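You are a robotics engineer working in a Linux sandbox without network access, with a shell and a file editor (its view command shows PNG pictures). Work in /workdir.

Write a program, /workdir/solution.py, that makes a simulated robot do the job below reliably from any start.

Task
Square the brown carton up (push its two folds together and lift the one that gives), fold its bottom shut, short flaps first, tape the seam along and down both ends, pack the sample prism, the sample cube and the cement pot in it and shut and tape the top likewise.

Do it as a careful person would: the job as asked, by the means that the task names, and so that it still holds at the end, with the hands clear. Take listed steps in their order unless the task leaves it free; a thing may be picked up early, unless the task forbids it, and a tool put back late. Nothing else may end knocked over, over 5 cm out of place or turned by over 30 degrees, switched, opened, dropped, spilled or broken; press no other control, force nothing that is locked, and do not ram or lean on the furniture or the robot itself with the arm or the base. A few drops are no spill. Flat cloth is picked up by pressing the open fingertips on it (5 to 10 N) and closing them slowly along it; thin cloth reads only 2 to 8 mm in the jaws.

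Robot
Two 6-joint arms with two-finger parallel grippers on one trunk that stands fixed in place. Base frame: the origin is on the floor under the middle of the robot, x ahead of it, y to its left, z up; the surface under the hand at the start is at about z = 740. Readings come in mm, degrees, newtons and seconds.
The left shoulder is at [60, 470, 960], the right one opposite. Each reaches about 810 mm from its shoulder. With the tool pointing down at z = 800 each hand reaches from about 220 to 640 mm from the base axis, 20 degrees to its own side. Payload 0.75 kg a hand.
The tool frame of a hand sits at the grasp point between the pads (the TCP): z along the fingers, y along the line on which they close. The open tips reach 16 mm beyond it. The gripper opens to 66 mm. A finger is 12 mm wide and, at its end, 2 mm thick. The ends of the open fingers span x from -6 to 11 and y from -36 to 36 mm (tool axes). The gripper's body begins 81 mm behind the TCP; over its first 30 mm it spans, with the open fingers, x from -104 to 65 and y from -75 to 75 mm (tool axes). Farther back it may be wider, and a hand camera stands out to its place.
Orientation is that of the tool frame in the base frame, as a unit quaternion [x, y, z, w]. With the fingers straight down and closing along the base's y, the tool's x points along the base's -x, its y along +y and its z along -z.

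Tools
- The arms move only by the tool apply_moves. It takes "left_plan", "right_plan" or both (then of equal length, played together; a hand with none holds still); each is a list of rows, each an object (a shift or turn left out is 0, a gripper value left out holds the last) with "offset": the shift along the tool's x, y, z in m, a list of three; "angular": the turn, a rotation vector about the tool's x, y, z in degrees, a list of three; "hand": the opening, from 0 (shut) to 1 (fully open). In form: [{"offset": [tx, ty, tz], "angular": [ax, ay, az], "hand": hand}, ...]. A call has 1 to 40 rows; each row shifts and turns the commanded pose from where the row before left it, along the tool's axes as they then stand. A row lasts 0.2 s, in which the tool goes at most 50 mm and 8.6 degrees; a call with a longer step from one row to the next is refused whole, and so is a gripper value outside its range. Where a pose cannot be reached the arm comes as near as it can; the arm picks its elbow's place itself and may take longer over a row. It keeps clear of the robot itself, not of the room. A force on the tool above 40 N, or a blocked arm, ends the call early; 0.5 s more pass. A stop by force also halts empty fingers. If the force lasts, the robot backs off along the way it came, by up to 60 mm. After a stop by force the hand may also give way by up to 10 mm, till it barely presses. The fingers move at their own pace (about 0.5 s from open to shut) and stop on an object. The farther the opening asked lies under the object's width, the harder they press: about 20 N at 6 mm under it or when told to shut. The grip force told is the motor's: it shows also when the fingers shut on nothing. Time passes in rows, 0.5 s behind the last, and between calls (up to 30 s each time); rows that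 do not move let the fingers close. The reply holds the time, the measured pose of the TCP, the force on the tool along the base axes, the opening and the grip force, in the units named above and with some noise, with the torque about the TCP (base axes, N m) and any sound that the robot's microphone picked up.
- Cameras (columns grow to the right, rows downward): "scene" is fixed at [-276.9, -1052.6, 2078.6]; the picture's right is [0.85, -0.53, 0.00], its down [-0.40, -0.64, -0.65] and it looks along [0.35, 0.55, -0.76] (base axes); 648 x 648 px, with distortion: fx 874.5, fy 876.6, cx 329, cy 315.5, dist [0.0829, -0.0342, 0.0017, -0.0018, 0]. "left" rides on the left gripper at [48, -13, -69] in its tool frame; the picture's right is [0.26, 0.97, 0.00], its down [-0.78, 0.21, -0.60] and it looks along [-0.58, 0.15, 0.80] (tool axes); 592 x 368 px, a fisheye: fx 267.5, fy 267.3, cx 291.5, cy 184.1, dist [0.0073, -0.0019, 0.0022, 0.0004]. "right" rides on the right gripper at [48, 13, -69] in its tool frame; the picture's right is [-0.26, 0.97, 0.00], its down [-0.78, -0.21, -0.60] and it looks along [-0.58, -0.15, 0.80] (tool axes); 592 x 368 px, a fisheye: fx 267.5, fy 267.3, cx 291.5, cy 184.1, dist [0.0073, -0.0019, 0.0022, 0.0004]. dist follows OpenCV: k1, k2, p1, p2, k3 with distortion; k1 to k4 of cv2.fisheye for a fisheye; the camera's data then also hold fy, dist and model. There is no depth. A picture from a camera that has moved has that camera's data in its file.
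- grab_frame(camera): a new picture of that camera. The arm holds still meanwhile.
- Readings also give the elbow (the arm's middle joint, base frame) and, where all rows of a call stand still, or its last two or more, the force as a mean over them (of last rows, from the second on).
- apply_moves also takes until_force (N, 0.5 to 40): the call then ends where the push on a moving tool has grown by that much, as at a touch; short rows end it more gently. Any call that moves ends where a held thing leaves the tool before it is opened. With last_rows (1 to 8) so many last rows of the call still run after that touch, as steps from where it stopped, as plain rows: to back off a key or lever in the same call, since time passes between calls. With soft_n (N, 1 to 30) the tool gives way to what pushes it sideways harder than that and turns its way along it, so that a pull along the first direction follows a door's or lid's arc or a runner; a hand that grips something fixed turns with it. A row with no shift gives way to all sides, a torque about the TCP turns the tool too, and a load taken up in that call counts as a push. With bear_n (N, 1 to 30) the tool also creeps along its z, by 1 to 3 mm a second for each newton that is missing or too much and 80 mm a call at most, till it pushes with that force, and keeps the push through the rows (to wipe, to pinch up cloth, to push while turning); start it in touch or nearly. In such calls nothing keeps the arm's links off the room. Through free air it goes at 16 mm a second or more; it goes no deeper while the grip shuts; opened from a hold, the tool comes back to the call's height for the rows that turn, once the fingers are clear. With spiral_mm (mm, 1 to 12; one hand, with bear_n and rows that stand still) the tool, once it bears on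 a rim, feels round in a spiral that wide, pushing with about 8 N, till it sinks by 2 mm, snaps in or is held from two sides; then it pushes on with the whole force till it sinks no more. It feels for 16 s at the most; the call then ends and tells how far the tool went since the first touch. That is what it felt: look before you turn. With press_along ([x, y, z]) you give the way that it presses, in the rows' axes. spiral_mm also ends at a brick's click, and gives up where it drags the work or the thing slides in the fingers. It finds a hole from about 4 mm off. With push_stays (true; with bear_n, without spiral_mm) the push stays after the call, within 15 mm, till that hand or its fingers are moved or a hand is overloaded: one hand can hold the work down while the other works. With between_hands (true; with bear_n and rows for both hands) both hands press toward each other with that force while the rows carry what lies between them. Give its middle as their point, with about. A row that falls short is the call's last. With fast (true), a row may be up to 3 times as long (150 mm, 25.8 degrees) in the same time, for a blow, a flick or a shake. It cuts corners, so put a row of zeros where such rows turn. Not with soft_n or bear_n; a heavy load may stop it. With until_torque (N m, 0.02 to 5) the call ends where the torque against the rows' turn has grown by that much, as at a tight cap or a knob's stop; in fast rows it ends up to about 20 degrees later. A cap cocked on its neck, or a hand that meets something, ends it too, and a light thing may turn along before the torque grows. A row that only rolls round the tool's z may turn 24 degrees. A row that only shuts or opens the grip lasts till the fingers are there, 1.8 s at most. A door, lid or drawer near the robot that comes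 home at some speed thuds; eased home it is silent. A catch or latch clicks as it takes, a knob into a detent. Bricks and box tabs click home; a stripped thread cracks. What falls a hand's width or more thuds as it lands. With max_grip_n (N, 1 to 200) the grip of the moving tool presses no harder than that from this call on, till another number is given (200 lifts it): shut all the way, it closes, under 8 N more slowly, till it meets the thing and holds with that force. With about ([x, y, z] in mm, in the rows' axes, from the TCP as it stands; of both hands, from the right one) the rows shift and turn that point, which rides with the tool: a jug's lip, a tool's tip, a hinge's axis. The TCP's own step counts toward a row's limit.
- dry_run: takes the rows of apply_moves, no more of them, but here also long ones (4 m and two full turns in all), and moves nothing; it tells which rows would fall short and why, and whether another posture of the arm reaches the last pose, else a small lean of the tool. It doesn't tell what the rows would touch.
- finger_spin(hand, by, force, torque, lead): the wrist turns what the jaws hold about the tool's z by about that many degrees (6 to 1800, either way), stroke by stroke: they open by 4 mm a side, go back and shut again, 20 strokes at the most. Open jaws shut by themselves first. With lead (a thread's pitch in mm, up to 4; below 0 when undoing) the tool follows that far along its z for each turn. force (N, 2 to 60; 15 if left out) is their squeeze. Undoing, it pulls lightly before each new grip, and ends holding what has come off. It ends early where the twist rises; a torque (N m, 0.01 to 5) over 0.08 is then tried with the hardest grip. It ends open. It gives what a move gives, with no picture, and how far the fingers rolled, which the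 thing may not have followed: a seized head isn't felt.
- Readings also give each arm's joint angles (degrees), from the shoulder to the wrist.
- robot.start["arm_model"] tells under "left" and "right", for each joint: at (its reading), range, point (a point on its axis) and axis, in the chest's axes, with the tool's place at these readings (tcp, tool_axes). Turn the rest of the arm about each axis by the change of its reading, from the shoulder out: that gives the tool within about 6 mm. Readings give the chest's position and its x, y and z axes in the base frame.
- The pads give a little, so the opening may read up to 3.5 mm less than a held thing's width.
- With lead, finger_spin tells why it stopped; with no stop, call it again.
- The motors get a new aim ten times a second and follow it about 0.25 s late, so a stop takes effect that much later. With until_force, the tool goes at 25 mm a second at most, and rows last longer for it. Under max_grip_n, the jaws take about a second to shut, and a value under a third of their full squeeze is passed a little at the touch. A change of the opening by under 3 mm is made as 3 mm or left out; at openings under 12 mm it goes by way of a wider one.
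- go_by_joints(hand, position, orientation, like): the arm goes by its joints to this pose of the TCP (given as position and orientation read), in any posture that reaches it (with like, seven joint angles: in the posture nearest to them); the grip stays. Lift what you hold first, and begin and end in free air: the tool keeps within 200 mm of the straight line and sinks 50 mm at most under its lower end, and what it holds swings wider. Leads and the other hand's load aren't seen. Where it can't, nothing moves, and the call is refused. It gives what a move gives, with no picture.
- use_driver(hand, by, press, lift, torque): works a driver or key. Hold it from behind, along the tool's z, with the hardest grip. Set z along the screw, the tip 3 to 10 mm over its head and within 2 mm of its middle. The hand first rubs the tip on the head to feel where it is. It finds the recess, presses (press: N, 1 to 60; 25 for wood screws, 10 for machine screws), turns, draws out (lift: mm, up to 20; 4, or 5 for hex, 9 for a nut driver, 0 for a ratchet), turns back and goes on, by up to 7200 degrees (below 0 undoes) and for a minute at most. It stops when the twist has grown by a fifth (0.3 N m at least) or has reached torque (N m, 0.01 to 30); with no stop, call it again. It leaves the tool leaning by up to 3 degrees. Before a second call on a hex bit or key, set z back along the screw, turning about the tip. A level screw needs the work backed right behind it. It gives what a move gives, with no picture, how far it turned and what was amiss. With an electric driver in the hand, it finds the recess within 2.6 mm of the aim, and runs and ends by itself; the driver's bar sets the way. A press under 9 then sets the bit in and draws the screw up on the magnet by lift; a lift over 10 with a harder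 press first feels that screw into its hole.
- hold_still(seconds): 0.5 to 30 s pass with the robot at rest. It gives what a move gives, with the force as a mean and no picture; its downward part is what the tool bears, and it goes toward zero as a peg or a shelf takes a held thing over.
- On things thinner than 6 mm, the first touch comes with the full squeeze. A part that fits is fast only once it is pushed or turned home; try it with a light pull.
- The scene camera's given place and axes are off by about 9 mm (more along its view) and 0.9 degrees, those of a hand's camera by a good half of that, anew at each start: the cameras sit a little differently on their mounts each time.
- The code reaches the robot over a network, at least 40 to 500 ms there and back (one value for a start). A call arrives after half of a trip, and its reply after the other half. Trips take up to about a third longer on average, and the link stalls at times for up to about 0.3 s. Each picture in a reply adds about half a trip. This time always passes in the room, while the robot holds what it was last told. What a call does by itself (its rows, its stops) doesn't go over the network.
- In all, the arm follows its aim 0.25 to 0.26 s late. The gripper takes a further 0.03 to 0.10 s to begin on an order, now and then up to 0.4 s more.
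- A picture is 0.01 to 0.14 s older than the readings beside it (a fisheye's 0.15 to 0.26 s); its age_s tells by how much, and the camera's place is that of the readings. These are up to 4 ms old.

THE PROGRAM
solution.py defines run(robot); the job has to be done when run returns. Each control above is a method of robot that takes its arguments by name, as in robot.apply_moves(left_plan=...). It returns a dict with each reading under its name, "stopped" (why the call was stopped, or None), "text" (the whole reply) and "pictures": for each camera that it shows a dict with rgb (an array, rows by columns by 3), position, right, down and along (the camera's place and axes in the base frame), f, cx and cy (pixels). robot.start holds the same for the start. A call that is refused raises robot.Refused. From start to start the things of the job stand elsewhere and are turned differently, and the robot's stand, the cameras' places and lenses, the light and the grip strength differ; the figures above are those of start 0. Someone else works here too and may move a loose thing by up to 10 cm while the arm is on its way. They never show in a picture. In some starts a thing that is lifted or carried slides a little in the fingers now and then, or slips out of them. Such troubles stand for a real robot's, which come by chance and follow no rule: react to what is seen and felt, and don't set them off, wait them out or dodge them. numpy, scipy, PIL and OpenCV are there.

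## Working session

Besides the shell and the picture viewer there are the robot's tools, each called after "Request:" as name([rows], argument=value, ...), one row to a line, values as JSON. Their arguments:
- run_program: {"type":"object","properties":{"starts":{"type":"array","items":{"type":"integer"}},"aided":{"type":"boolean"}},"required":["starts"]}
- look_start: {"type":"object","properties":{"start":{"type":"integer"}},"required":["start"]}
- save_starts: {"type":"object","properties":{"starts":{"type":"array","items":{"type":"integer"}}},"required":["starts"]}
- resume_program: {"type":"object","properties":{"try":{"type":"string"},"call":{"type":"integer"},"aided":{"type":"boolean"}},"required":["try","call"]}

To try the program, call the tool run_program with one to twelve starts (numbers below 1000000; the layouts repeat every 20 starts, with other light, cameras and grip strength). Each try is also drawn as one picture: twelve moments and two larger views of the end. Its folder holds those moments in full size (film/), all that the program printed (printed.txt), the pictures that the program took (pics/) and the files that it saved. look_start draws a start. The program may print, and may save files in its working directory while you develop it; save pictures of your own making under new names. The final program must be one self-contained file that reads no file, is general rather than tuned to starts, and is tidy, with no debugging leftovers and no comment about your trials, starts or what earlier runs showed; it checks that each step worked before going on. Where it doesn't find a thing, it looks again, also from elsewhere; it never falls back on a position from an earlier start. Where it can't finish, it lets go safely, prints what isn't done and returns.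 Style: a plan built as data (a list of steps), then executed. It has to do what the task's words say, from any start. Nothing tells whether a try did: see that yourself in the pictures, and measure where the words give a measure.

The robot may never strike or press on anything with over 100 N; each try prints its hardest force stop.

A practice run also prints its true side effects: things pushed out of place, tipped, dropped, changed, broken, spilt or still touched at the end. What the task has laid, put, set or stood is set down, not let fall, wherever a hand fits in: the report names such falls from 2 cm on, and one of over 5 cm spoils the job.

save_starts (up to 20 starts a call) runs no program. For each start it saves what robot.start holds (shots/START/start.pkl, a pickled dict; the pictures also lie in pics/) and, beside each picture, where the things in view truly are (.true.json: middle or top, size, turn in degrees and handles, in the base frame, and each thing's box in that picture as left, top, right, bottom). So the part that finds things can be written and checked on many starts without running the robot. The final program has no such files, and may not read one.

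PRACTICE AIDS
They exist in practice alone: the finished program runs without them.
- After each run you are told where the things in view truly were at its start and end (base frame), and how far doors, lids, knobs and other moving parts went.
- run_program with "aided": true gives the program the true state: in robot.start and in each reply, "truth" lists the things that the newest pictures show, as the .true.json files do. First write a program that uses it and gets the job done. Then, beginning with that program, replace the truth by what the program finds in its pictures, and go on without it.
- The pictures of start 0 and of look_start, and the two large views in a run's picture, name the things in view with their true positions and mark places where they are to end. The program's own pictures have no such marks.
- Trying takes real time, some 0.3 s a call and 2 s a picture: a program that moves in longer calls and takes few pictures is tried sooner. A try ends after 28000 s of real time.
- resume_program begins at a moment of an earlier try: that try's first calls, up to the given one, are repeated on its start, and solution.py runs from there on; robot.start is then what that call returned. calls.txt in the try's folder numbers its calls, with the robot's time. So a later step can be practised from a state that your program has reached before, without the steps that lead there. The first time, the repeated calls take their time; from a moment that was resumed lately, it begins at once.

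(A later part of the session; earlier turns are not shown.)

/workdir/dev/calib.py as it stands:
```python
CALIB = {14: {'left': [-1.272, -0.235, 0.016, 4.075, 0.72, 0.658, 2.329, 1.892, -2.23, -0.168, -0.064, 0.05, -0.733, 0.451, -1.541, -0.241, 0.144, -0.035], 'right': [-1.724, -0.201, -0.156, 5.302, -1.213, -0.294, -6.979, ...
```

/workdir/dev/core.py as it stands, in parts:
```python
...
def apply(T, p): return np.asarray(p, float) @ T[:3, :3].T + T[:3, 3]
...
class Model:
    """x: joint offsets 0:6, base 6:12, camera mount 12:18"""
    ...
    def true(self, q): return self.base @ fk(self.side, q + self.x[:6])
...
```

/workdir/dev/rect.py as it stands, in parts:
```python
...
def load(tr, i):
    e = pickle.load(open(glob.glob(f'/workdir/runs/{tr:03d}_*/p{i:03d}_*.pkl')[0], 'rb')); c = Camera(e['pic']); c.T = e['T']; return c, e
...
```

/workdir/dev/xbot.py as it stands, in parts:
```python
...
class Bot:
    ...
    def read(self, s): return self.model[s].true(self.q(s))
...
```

```bash
cd /workdir; cat dev/x3.py; echo -----; cat dev/cal1.py; echo ----; cat dev/x13.py; echo ----; cat dev/x15.py; echo ----; cat dev/x35.py; echo ---; cat dev/x34.py; echo ----; cat dev/x31.py; echo ----; cat dev/x32.py
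```

```text
START = 14
def main(b):
    g = b.truth['brown carton']; C = pose((*g['centre'][:2], 740), rot(Z, g['yaw'])); u = C[:3, 0]
    P = lambda a, z, v=0: apply(C, (a, v, z))
    for s in SIDES: b.joints(s, b.q(s) + vec(0, -5, 0, 0, 0, 0))
    b.look('scene')
    L = lambda a, z: tip(P(a, z), u, 60, at=(11, 0, 16)); R = lambda a, z, el=65: tip(P(a, z), -u, el, at=(11, 0, 16))
    b.glide(left=L(-150, 120), right=R(320, 120))
    b.move(left=L(-150, 12), right=R(320, 12), rest=2); b.status('above')
    b.move(left=L(-150, 0), right=R(320, 0), rest=2); b.status('down')
    b.move(left=(L(-132, 0), 3*u), right=(R(302, 0), -3*u), rest=2, speed=8); b.status('in'); b.carton()
    b.move(left=(L(-132, -2), 12*u), right=(R(302, 0), -12*u), rest=2, speed=8); b.status('in'); b.carton()
    for th in (5, 8, 12, 20, 30, 45, 60, 75, 90):
        k = min(1, th / 75)
        r = 170 - 22 * k
        f = 12 * max(0, 1 - th / 30)
        b.move(left=(L(-132, -2), f*u), right=(R(120 + r * cosd(th) + 12, 3.5 + r * sind(th) - 9 * (1 - k), 65 - 25 * k), -f * u + 2*Z), speed=8, rest=2); b.status(f'th{th}'); b.carton()
        if th in (20, 60, 90): b.look('scene')
-----
import glob,sys
for f in ('core','xhelp','vis0'): exec(open(f'/workdir/dev/{f}.py').read())
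for d in sorted(glob.glob('/workdir/runs/004_*')):
    out=[]; ims=[]
    for f in sorted(glob.glob(d+'/p0*.pkl')):
        e=pickle.load(open(f,'rb')); cam=Camera(e['pic']); g=e['truth']['brown carton']
        C=pose((*g['centre'][:2],741.75),rot(Z,g['yaw'])); boxes=panels(2.2)
        T0=inv(C)@cam.T
        try: Tc,k,tgt,n,res=fit_camera(cam,T0,boxes)
        except Exception as ex: print(f,ex); continue
        D=inv(T0)@Tc
        print(f[-14:],len(k),'rms %.2f'%np.sqrt(np.mean(np.minimum(res**2,4))),(C@Tc)[:3,3]-cam.T[:3,3],rotvec((C@Tc)[:3,:3]@cam.T[:3,:3].T))
        out.append(dict(side=e['cam'],T=C@Tc,last=e['last'],pic={k:v for k,v in e['pic'].items() if k!='rgb'},C=C,k=k,tgt=tgt,n=n,res=res))
        im=cam.rgb[:,:,::-1].copy()
        for T,col in ((T0,(255,0,0)),(Tc,(0,255,0))):
            for p in outline(cam,T,boxes,edge_samples(boxes))[1]: cv2.circle(im,tuple(np.round(p).astype(int)),1,col,-1)
        if e['cam']!='scene': ims.append(im)
    pickle.dump(out,open(d+'/cal.pkl','wb'))
cv2.imwrite('/workdir/tmp/s.png',np.vstack([np.hstack(ims[i:i+3]) for i in (0,3,24)]))
----
START = 14
def main(b):
    C = pose((400, -165, 740), rot(Z, -90)); u = C[:3, 0]
    P = lambda a, z, v=0: apply(C, (a, v, z))
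    L = lambda a, z, el=50: tip(P(a, z), u, el, roll=-90, at=(2.5, 0, 16)); R = lambda a, z, el=70: tip(P(a, z), -u, el, roll=90, at=(2.5, 0, 16))
    for s in SIDES: b.joints(s, b.q(s) + vec(0, -5, 0, 0, 0, 0))
    b.look('scene')
    b.glide(left=L(-150, 120), right=R(320, 120), hands={'left': 0, 'right': 0})
    b.move(left=L(-150, 15), right=R(320, 20), rest=2)
    b.move(left=L(-140, 2), right=R(310, 10), rest=2)
    d = b.servo('right', R(298, 10.5), axes=(2,))
    b.move(left=(L(-122, 1), 2*u), right=(shifted(R(292, 10.5), d), -2*u), rest=2, speed=8)
    b.move(left=(L(-122, 0), 2*u-6*Z), rest=1, speed=8)
    b.move(left=(L(-122, 0), 15*u-6*Z), right=(shifted(R(292, 10.5), d), -15*u), rest=2, speed=8); b.status('squeeze')
    arc = lambda th, r=170: vec(122 + r*cosd(th), 4.5 + r*sind(th))
    for part in (((5, 15), (10, 14)), ((15, 12), (20, 10), (30, 8), (40, 6)), ((50, 5), (60, 4), (70, 3), (78, 3))):
        Ls, Rs = [], []
        for th, f in part:
            c = arc(th); d = unit(c - (-120, 4)); Ls.append((L(-122, 0), f*d[0]*u - 6*Z)); Rs.append((R(*c, 70 - th*0.1), -f * (d[0]*u + d[1]*Z)))
        b.move(left=Ls, right=Rs, speed=8); b.status(); b.carton()
    b.move(right=(R(*arc(88), 62), -u - 6*Z), rest=1, speed=8); b.carton()
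    b.move(left=[L(-140, 20), L(-160, 100), L(-260, 200)], speed=20); b.carton()
    for th in range(100, 151, 10):
        b.move(right=(R(*arc(th), 62 + (th - 90) / 5), -u - 3*Z), rest=1, speed=8); b.status(f'th{th}', ['right']); b.carton()
    for th in range(140, 69, -10):
        b.move(right=R(*arc(th, 174), 62 + (th - 90) / 5), rest=1, speed=8); b.carton(f'back th{th}')
    b.move(right=shifted(b.cmd('right'), 60*Z + 30*u)); b.wait(5); b.look('scene'); b.carton()
----
START = 14
def main(b):
    C = pose((400, -165, 740), rot(Z, -90)); u = C[:3, 0]
    P = lambda a, z, v=0: apply(C, (a, v, z))
    R = lambda a, z, el=70: tip(P(a, z), -u, el, roll=90, at=(2.5, 0, 16))
    arc = lambda th, r=170: vec(122 + r*cosd(th), 4.5 + r*sind(th))
    b.move(right=(R(*arc(135), 70), -u - 3*Z), rest=1, speed=8); b.status('135', ['right']); b.carton()
    for th in range(125, 59, -10):
        b.move(right=(R(*arc(th, 172), 62 + (th - 90) / 5), -Z), rest=1, speed=8); b.status('', ['right']); b.carton(f'back th{th}')
    b.move(right=shifted(b.cmd('right'), 60*Z + 30*u)); b.carton(); b.wait(5); b.look('scene'); b.carton(); b.wait(30); b.carton()
----
START = 14
def main(b):
    c = vec(327, -138, 881.5); a = heading(-99); n = np.cross(Z, a)
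    W, st = gunkit(b, c, a)
    b.move(left=(b.cmd('left'), -16*Z), speed=5)
    for al, z, g, F in ((-136, 15, -86, 0*a), (-120, 15, -86, 5*a), (-112, 15, -86, 9*a), (-112, 15, -86, 9*a), (-112, 25, -86, 9*a), (-112, 35, -86, 9*a), (-112, 45, -86, 9*a), (-112, 30, -86, 9*a), (-112, 10, -86, 9*a), (-150, 10, -86, 0*a)):
        b.move(right=(W(al, z, g), F), speed=3, turn=2, rest=3); st((al, z))
    b.move(right=[W(-150, 100, -60)], speed=10, turn=3)
    b.move(left=shifted(b.cmd('left'), vec(-12, 6, 25)), speed=6); b.move(left=shifted(b.cmd('left'), vec(-100, 150, 40)))
    b.glide(left=view(b, 'left', c + 40*Z - 120*a, vec(330, 150, 1000), up=20)); b.look('left')
    for g, als in ((-55, (-40, -70, -100)), (-95, (-20, 10, 40)), (-20, (50, 80, 110)), (0, (85, 100, 115))):
        b.say('gamma', g)
        b.move(right=W(als[0], 95, g), speed=15, turn=4)
        for al in als: b.move(right=(W(al, 64, g), -6*Z), speed=5, turn=2, rest=2); st(al)
        b.move(right=W(als[-1], 95, g), speed=5); b.move(right=W(als[-1] + 60, 170, -35), speed=10)
---
START = 14
def main(b):
    c = vec(327, -138, 881.5); a = heading(-99); n = np.cross(Z, a)
    W, st = gunkit(b, c, a)
    T = W(250, -60, -90, 40); b.move(right=[W(260, -30, -70, 40), T], speed=15, turn=4); st('')
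    b.grip('right', 0, max_grip_n=12); b.move(right=turned(T, T[:3, 1], -42, apply(T, (0, 0, 12))), turn=3, rest=3); truehold(b)
    b.grip('right', 0, max_grip_n=200); b.wait(1)
    if globals().get('DRY'): b.mem['hold'] = pose(vec(0, 0, 12), rot(Y, 35)) @ shifted(b.mem['hold'], vec(0, 0, -12))
    W, st = gunkit(b, c, a); b.look('scene'); b.look('right')
    b.move(right=[W(250, 95, -60, 70), W(60, 100, -55, 80), W(-150, 100, -60, 60)], speed=20, turn=4); st('')
    b.move(right=[W(-156, z, g) for z, g in ((70, -68), (40, -78), (15, -84), (0, -86))], speed=8, turn=3, rest=2); st('off')
    for al, z, g, F in ((-136, 0, -86, 0*a), (-126, 0, -86, 3*a), (-120, 0, -86, 4*a), (-120, 15, -85, 4*a), (-120, 30, -82, 4*a), (-120, 45, -76, 4*a), (-120, 58, -70, 4*a - 1*Z), (-112, 63, -65, 2*a - 4*Z), (-100, 65, -62, 1*a - 6*Z)):
        b.move(right=(W(al, z, g), F), speed=5, turn=2, rest=2); st((al, z))
        if z == 15: b.look('scene')
    b.move(left=shifted(b.cmd('left'), vec(-12, 6, 25)), speed=6); b.move(left=shifted(b.cmd('left'), vec(-100, 150, 40)))
    for al in (-70, -40, -10): b.move(right=(W(al, 66, -60), -7*Z), speed=5, turn=2, rest=2); st(al)
    b.move(right=[W(-10, 100, -55), W(200, 100, -55, 40)], speed=10)
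    b.glide(left=view(b, 'left', c + 40*Z - 120*a, vec(330, 150, 1000), up=20)); b.look('left'); b.look('scene')
----
START = 14
def main(b):
    c = vec(380.5, -93.5, 881.5); a = heading(-99); n = np.cross(Z, a)
    say = b.say
    def go(al, z, g, F):
        b.say = lambda *x: None; W, st = gunkit(b, c, a); b.say = say
        b.move(right=(W(al, z, g), F), speed=4, turn=2, rest=2); st((al, z))
        p = apply(b.read('right') @ b.mem['hold'], ROLLER) - c
        return p @ a, p[2]
    for al, z, g, F in ((100, 70, -45, -4*Z), (112, 70, -38, -4*Z), (124, 69, -35, -3*Z), (132, 67, -35, -2*Z), (139, 62, -35, -1*Z), (141, 54, -35, 0*a), (137, 52, -35, -3*a), (133, 52, -35, -5*a), (131, 52, -35, -6*a), (131, 46, -35, -6*a), (131, 38, -35, -6*a), (131, 28, -35, -6*a), (131, 16, -35, -6*a), (131, 4, -35, -6*a)):
        p = go(al, z, g, F)
        if z < 50 and p[1] > 62: return
    for g in (-42, -47, -52, -57): go(134, 4, g, -3*a)
    go(170, 0, -50, 0*a); go(330, 12, -50, 0*a); b.look('scene')
----
START = 14
def main(b):
    L = b.cmd('left')
    b.move(left=shifted(L, vec(-10, 10, 25)), speed=10); L = tip(vec(386, -88, 941), heading(-55), 45, roll=90, at=(2.5, 0, 16))
    b.move(left=[shifted(L, vec(-10, 10, 25)), L, (L, -12*Z)], speed=10)
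    L = shifted(L, vec(-50, -55, 0)); b.move(left=(L, vec(-3, -3, -12)), speed=5); b.move(left=(shifted(L, -8*X), -12*Z), speed=5); b.look('scene'); b.carton()
    t = b.truth; c = (vec(*t['right wall']['centre']) + vec(*t['left wall']['centre'])) / 2 if not globals().get('DRY') else vec(336, -143, 881); c[2] = 881.5
    a = heading(t['brown carton']['yaw']); n = np.cross(Z, a); b.say(c, t['left wall']['time'], t['right wall']['time'])
    c = vec(*t['brown carton']['centre']) + 86.9 * n + 3.4 * a if not globals().get('DRY') else c; c[2] = 881.5; b.say(c)
    W, st = gunkit(b, c, a); H = b.mem['hold']; st('')
    b.say(b.mem['hold'])
    b.move(right=[W(260, 95, -60, 60), W(60, 100, -42, 70), W(-150, 100, -52, 20)], speed=20, turn=4); st('')
    b.move(right=[W(-152, z, g) for z, g in ((70, -55), (40, -66), (15, -75), (0, -78))], speed=8, turn=3, rest=2); st('off')
    for al, z, g, F in ((-136, 0, -78, 0*a), (-126, 0, -78, 3*a), (-116, 0, -78, 5*a), (-116, 15, -74, 5*a), (-116, 30, -69, 5*a), (-116, 45, -64, 5*a), (-116, 58, -60, 4*a - 2*Z), (-108, 63, -58, 2*a - 5*Z), (-90, 65, -58, 1*a - 6*Z)):
        b.move(right=(W(al, z, g), F), speed=5, turn=2, rest=2); st((al, z))
    for z, g in ((90, -50), (120, -42), (150, -36), (180, -30), (200, -28)):
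        b.move(right=W(-90, z, g), speed=8, turn=2, rest=2); st(z)
    b.move(right=[W(60, 120, -35, 70), W(200, 100, -60, 70), W(300, 70, -70, 70)], speed=20, turn=4)
    G = pose((414, -606, 740), rot(Z, 10)); gx = G[:3, 0]; foot = apply(G, (141, -52, 0))
    def P(th):
        R = G[:3, :3] @ rot(Y, th); return pose(foot - R @ vec(141 + 12 * sind(th), -52, 0), R) @ vec(-76, -17, 28, 1)
    def T(th, tilt): return tip(P(th)[:3], -gx, 90 + tilt, roll=180, at=(2, 0, 11))
    b.move(right=shifted(T(60, 30), 40*Z), speed=20, turn=5); b.move(right=T(60, 30), speed=5, rest=2); truehold(b)
    b.grip('right', 0, max_grip_n=12); LOAD['right'] = (2, 0*Z)
    for th, tilt in ((45, 20), (30, 10), (15, 0), (5, 0), (0, 0)):
        b.move(right=T(th, tilt), speed=6, turn=3, rest=2); truehold(b)
    LOAD['right'] = (0, 0*Z); b.move(right=T(0, 0), rest=2)
    b.grip('right', 1); b.move(right=shifted(T(0, 0), 150*Z), speed=15)
    b.move(left=shifted(b.cmd('left'), vec(-12, 12, 25)), speed=6); b.move(left=shifted(b.cmd('left'), vec(-60, 150, 40)))
    b.glide(left=view(b, 'left', c + 20*Z - 120*a, vec(300, 150, 1000), up=25)); b.look('left'); b.look('scene')
```

```bash
cd /workdir; ls runs/049*/p0* runs/038*/p0* runs/050*/p0* runs/046*/p0* | sed 's/runs.//' | tr '\n' ' '; python3 - <<'E'
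import pickle, glob, cv2, numpy as np
fs = [glob.glob('runs/038*/p*_right.pkl')[0], glob.glob('runs/049*/p*_right.pkl')[0]]
ims = [cv2.resize(pickle.load(open(f,'rb'))['pic']['rgb'][:,:,::-1], None, fx=1.3, fy=1.3) for f in fs]
cv2.imwrite('tmp/s.png', np.hstack(ims))
E
```

```text
038_start14/p001_scene.pkl 038_start14/p002_scene.pkl 038_start14/p003_scene.pkl 038_start14/p004_right.pkl 046_start14/p001_scene.pkl 046_start14/p002_left.pkl 046_start14/p003_scene.pkl 049_start14/p001_scene.pkl 049_start14/p002_right.pkl 049_start14/p003_scene.pkl 049_start14/p004_left.pkl 049_start14/p005_scene.pkl 050_start14/p001_left.pkl 
```

View /workdir/tmp/s.png

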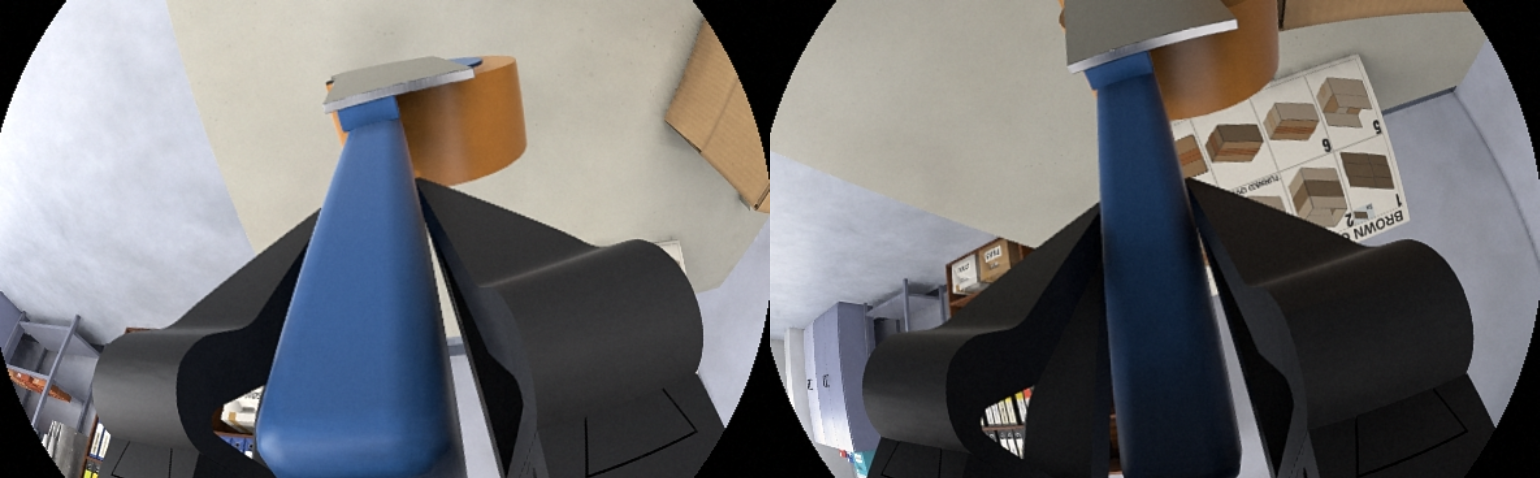

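```bash
cd /workdir; python3 - <<'E'
import pickle, glob, cv2, numpy as np
ims = []
for S in (1, 3, 5, 7, 9, 11, 13, 17, 19):
    st = pickle.load(open(f'shots/{S}/start.pkl','rb')); im = st['pictures']['left']['rgb'][:, :, ::-1].copy(); cv2.putText(im, str(S), (5, 20), 0, .7, (0,255,255), 2); ims.append(im)
cv2.imwrite('tmp/s.png', np.vstack([np.hstack(ims[i:i+3]) for i in (0,3,6)]))
E
```

```text
(no output)
```

View /workdir/tmp/s.png

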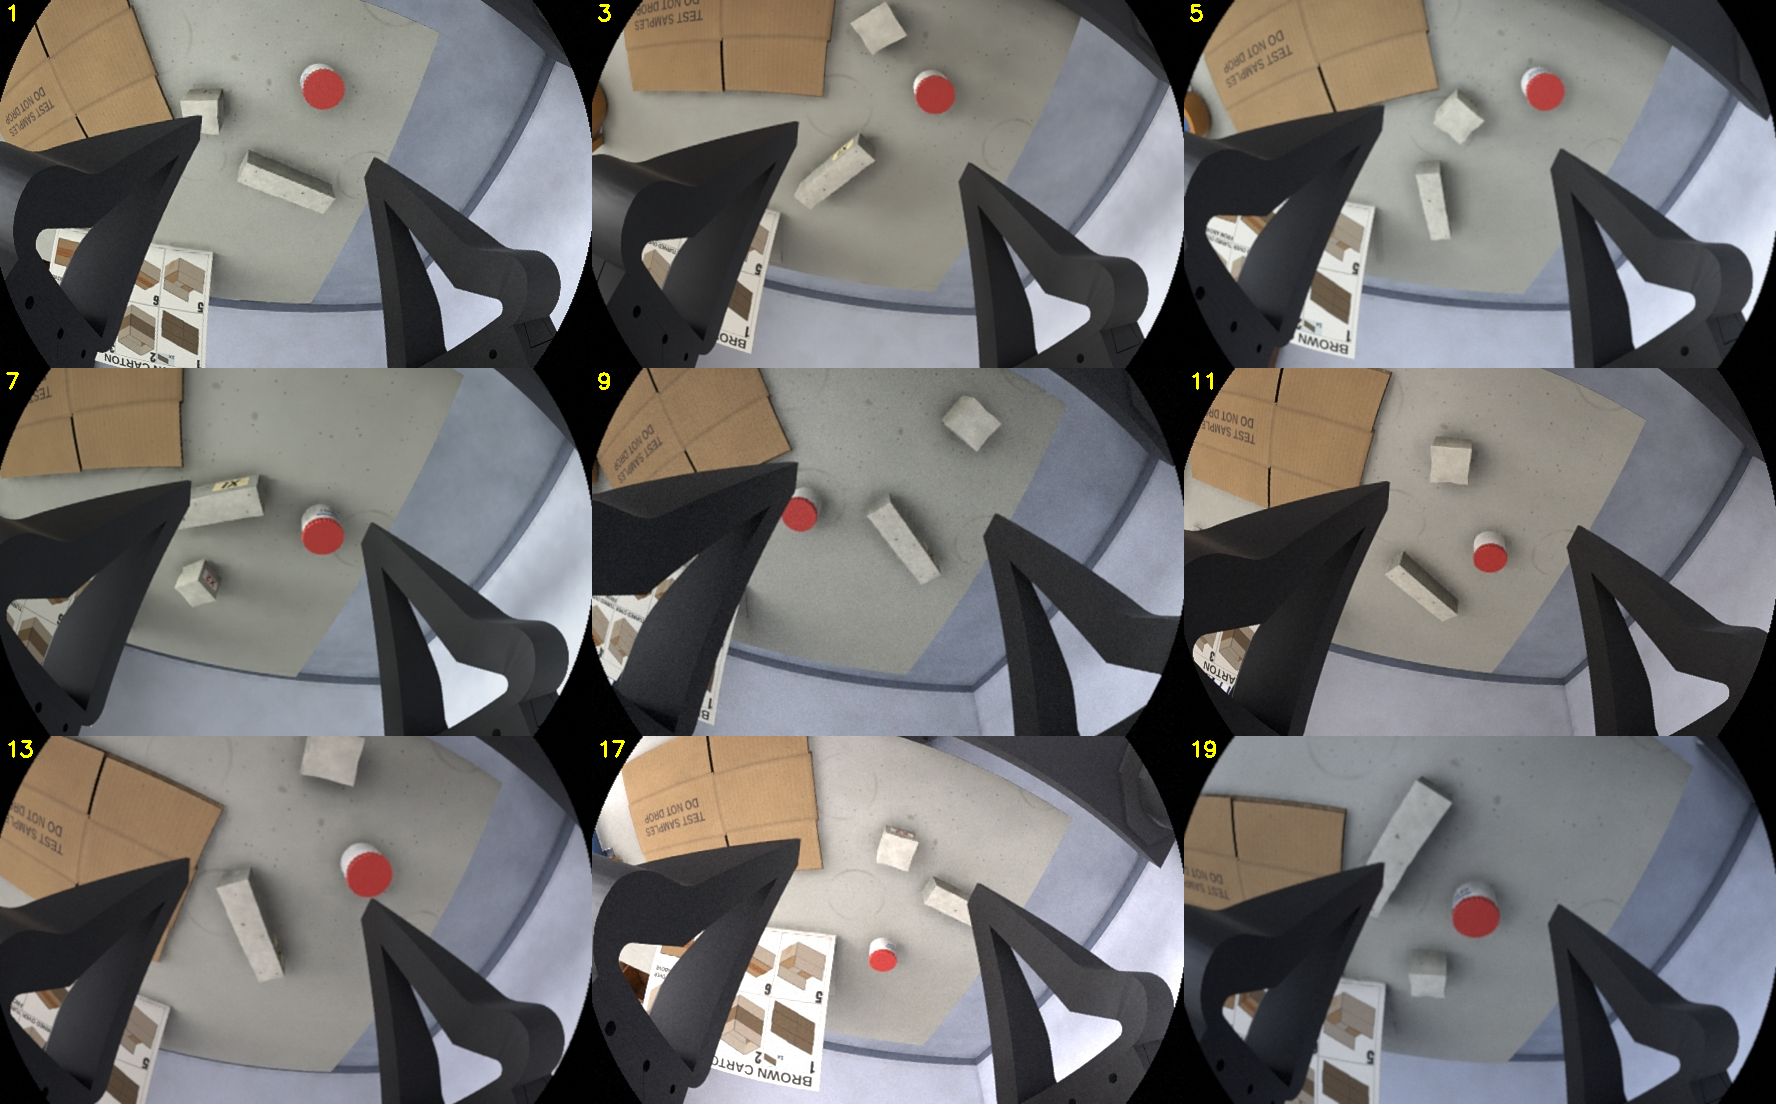

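```bash
cd /workdir; ls runs/062_start14/pics | wc -l; python3 - <<'E'
import pickle, numpy as np
exec(open('dev/core.py').read()); exec(open('dev/calib.py').read())
L = pickle.load(open('runs/062_start14/log.pkl','rb'))
for s, lo, hi, f in (('right', 336, 351, 'front'), ('left', 357, 382, 'back')):
  m = Model(s, CALIB[14][s])
  for e in L:
    if lo <= e['n'] <= hi and 'left_position' in e['r']:
        r = e['r']; q = np.delete(np.array(r[s + '_joint angles']), 2)
        t = apply(m.true(q), (2.5, 0, 16)); g = apply(m.true(e['qa'][s]), (2.5, 0, 16))
        print(e['n'], 'tip', t, 'e', t - g, 'push', e['push'][s], 'F', r[s + '_force'], e['truth'][f + ' top flap']['now'], e['truth']['brown carton']['centre'][:2])
E
```

```text
16
336 tip [ 421.8 -135.4  908.4] e [ 0.6 -1.5 -4.6] push [0. 0. 0.] F [6.0, 3.7, -1.3] 1.0 [406.0, -81.0]
337 tip [ 411.4 -135.1  914.9] e [ 1.  -1.1  0. ] push [-0.3 -0.2  1.3] F [7.2, 3.7, -0.5] 1.3 [406.0, -81.0]
338 tip [ 403.2 -135.8  914.4] e [ 3.6 -1.9 -0.4] push [-0.4  0.   1.2] F [8.0, 3.3, -2.2] 6.5 [406.0, -81.0]
339 tip [ 394.8 -138.2  914.3] e [ 5.9 -4.2  1.5] push [-1.1 -0.1  1.4] F [8.8, 1.8, -0.7] 8.6 [402.0, -84.0]
340 tip [ 394.1 -137.7  914.5] e [ 5.1 -3.7  1.7] push [-1.8  0.3  1. ] F [5.1, 0.4, -0.7] 9.1 [402.0, -84.0]
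341 tip [ 386.9 -138.3  913.5] e [ 8.1 -4.4  4.4] push [-2.3  0.8  0.6] F [10.1, 0.7, 2.3] 13.6 [400.0, -85.0]
342 tip [ 386.4 -138.6  913. ] e [ 7.6 -4.6  3.9] push [-3.3  1.3 -0.6] F [8.2, -1.1, 3.3] 13.9 [400.0, -85.0]
343 tip [ 384.6 -137.5  912.1] e [ 5.8 -3.6  3. ] push [-4.1  2.  -1.7] F [6.1, -3.0, 3.5] 15.5 [400.0, -85.0]
344 tip [ 382.5 -136.9  911.1] e [ 3.8 -2.9  2. ] push [-4.7  2.5 -2.6] F [7.3, -3.4, 4.0] 17.4 [400.0, -85.0]
345 tip [ 368.1 -133.9  902.4] e [2.9 0.1 2.1] push [-5.   3.  -3.2] F [9.0, -0.7, 5.1] 34.3 [400.0, -85.0]
346 tip [ 355.2 -133.4  891.2] e [1.  0.6 3. ] push [-5.5  2.8 -3.7] F [7.4, -2.8, 5.0] 52.6 [400.0, -85.0]
347 tip [ 346.7 -132.8  876.5] e [-0.2  1.1  2.8] push [-5.6  2.9 -4.5] F [5.8, -2.9, 6.4] 72.4 [400.0, -85.0]
348 tip [ 336.5 -129.1  860.3] e [-7.2  4.8  0.3] push [-5.4  2.9 -5.4] F [3.2, -2.0, 6.5] 90.3 [400.0, -85.0]
349 tip [ 335.9 -128.9  860.1] e [-7.8  5.   0.1] push [-4.4  2.5 -5.6] F [3.0, -3.3, 7.1] 90.3 [400.0, -85.0]
350 tip [ 335.9 -128.9  860.1] e [-7.8  5.   0.1] push [-3.3  2.  -5.7] F [2.6, 0.0, 7.0] 90.3 [400.0, -85.0]
351 tip [ 335.9 -128.9  860.1] e [-7.8  5.   0.1] push [-2.2  1.5 -5.8] F [-1.4, 0.0, 6.8] 90.3 [400.0, -85.0]
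357 tip [218.3 -98.6 919.2] e [0.2 0.7 0.6] push [0. 0. 0.] F [0.2, 0.9, 0.5] -0.7 [400.0, -85.0]
358 tip [223.2 -99.7 919. ] e [-6.3 -0.4 -1.5] push [ 0.1 -0.4 -0.2] F [-1.4, 2.4, -0.2] 1.6 [400.0, -85.0]
359 tip [ 229.3 -102.7  919.6] e [-11.7  -3.4  -0.8] push [ 0.7 -0.9 -0. ] F [-2.6, 0.2, -1.0] 6.4 [400.0, -85.0]
360 tip [ 231.7 -102.8  920.6] e [-9.4 -3.5  0.2] push [ 1.6 -0.7  0.1] F [-3.0, 1.2, -1.2] 7.9 [400.0, -85.0]
361 tip [ 233.4 -102.9  920.5] e [-7.7 -3.6  0.1] push [ 2.2 -0.2  0.1] F [-4.4, -3.8, -0.2] 9.5 [400.0, -85.0]
362 tip [ 235.1 -102.1  919.9] e [-6.  -2.8 -0.4] push [2.7 0.5 0.2] F [-4.0, -0.9, -0.8] 10.7 [400.0, -85.0]
363 tip [ 241.2 -102.2  916.7] e [-11.2  -2.9  -1.6] push [3.  1.1 0.4] F [-7.0, 1.5, 0.9] 16.5 [400.0, -85.0]
364 tip [ 246.7 -101.2  917.7] e [-5.6 -1.9 -0.5] push [3.9 1.  0.5] F [-5.4, 1.9, 0.2] 20.4 [400.0, -85.0]
365 tip [ 256.2 -101.3  916.7] e [-7.  -2.   2.6] push [4.3 1.2 0.6] F [-6.5, 5.7, 0.5] 28.2 [400.0, -85.0]
366 tip [ 259.1 -101.1  915.6] e [-4.1 -1.8  1.5] push [5.  0.7 0.1] F [-6.0, 4.0, 0.1] 30.0 [400.0, -85.0]
367 tip [275.4 -99.6 908.3] e [-2.3 -0.3  3.6] push [ 5.3  0.8 -0.2] F [-6.2, 2.2, 3.3] 43.8 [400.0, -85.0]
368 tip [297.4 -96.2 896. ] e [8.2 3.1 4.2] push [ 5.7  0.1 -1. ] F [-5.7, 4.6, 3.5] 60.5 [400.0, -85.0]
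369 tip [313.7 -90.3 896.7] e [24.5  9.   4.9] push [ 5.3 -0.5 -1.8] F [-1.6, 4.2, 3.8] 56.9 [400.0, -85.0]
370 tip [313.7 -90.3 896.7] e [24.5  9.   4.9] push [ 3.7 -1.4 -2.6] F [0.4, 2.2, 4.8] 57.0 [400.0, -85.0]
371 tip [314.  -90.  896.9] e [24.8  9.3  5.1] push [ 2.1 -2.3 -3.5] F [3.4, 4.3, 5.7] 56.8 [400.0, -85.0]
372 tip [320.4 -90.5 884.9] e [23.4  8.8  8.5] push [ 0.5 -3.3 -4.4] F [4.2, 6.6, 7.7] 65.5 [400.0, -85.0]
373 tip [321.1 -90.5 883.2] e [24.2  8.8  6.8] push [-0.9 -4.6 -6. ] F [6.9, 7.4, 8.2] 66.7 [400.0, -85.0]
374 tip [320.6 -90.8 882.7] e [23.7  8.5  6.3] push [-2.4 -5.6 -7.3] F [8.6, 6.0, 8.0] 67.0 [400.0, -85.0]
375 tip [321.6 -91.  882.3] e [24.6  8.3  5.9] push [-3.9 -6.5 -8.4] F [12.4, 7.0, 9.6] 67.5 [400.0, -85.0]
376 tip [322.6 -92.1 866.6] e [22.6  7.2  2.5] push [-5.6 -7.  -9.3] F [13.8, 6.1, 6.4] 79.3 [400.0, -85.0]
377 tip [ 261.2 -115.1  859.7] e [-38.8 -15.8  -4.4] push [-7.5 -6.9 -9.5] F [2.4, 1.4, 8.1] 82.6 [399.0, -85.0]
378 tip [ 258.8 -115.7  859.6] e [-41.2 -16.4  -4.4] push [-4.9 -5.5 -8.7] F [-0.1, 4.9, 6.8] 81.4 [399.0, -85.0]
379 tip [ 259.3 -115.6  861.1] e [-40.7 -16.3  -3. ] push [-2.1 -4.3 -8. ] F [-4.4, -0.8, 5.8] 80.8 [399.0, -85.0]
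380 tip [ 274.6 -110.7  867.1] e [-25.1 -11.4   0.8] push [ 0.  0. -3.] F [-1.3, -6.5, 1.4] 77.2 [399.0, -85.0]
381 tip [336.5 -94.3 867.6] e [ 6.8  5.  -0.2] push [ 2.  0. -3.] F [-1.4, 5.3, 3.6] 74.2 [399.0, -85.0]
382 tip [339.5 -90.9 854.9] e [ 9.   8.4 -4.6] push [  0.   0. -12.] F [2.9, -0.3, 9.6] 83.0 [399.0, -85.0]
```

```bash
cd /workdir; ls; ls dev; wc -l dev/*.py
```

```text
dev
pics
runs
shots
solution.py
start0
tmp
cal1.py
cal2.py
cal3.py
cal4.py
calib.py
core.py
dry.py
dump.py
geo.py
go
lg
mk.py
rect.py
show.py
stiff.py
truth14.pkl
vis0.py
x0.py
x1.py
x10.py
x11.py
x12.py
x13.py
x14.py
x15.py
x16.py
x17.py
x18.py
x19.py
x2.py
x20.py
x21.py
x22.py
x23.py
x24.py
x25.py
x26.py
x27.py
x28.py
x29.py
x3.py
x30.py
x31.py
x32.py
x33.py
x34.py
x35.py
x36.py
x37.py
x38.py
x39.py
x4.py
x40.py
x41.py
x42.py
x43.py
x5.py
x6.py
x7.py
x8.py
x9.py
xbot.py
xhelp.py
    19 dev/cal1.py
    33 dev/cal2.py
    22 dev/cal3.py
    21 dev/cal4.py
     1 dev/calib.py
   143 dev/core.py
    35 dev/dry.py
    13 dev/dump.py
    32 dev/geo.py
    13 dev/mk.py
    15 dev/rect.py
    36 dev/show.py
    27 dev/stiff.py
    75 dev/vis0.py
    21 dev/x0.py
    14 dev/x1.py
    19 dev/x10.py
    20 dev/x11.py
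    12 dev/x12.py
    27 dev/x13.py
    35 dev/x14.py
    10 dev/x15.py
    21 dev/x16.py
    13 dev/x17.py
    18 dev/x18.py
    15 dev/x19.py
    21 dev/x2.py
    16 dev/x20.py
    14 dev/x21.py
    14 dev/x22.py
    24 dev/x23.py
    15 dev/x24.py
    24 dev/x25.py
    21 dev/x26.py
     9 dev/x27.py
    14 dev/x28.py
     5 dev/x29.py
    18 dev/x3.py
    11 dev/x30.py
    14 dev/x31.py
    30 dev/x32.py
    19 dev/x33.py
    18 dev/x34.py
    15 dev/x35.py
    32 dev/x36.py
    12 dev/x37.py
    15 dev/x38.py
    17 dev/x39.py
    23 dev/x4.py
    30 dev/x40.py
    13 dev/x41.py
    28 dev/x42.py
    41 dev/x43.py
    19 dev/x5.py
    20 dev/x6.py
    18 dev/x7.py
    17 dev/x8.py
     7 dev/x9.py
   134 dev/xbot.py
    82 dev/xhelp.py
  1520 total
```

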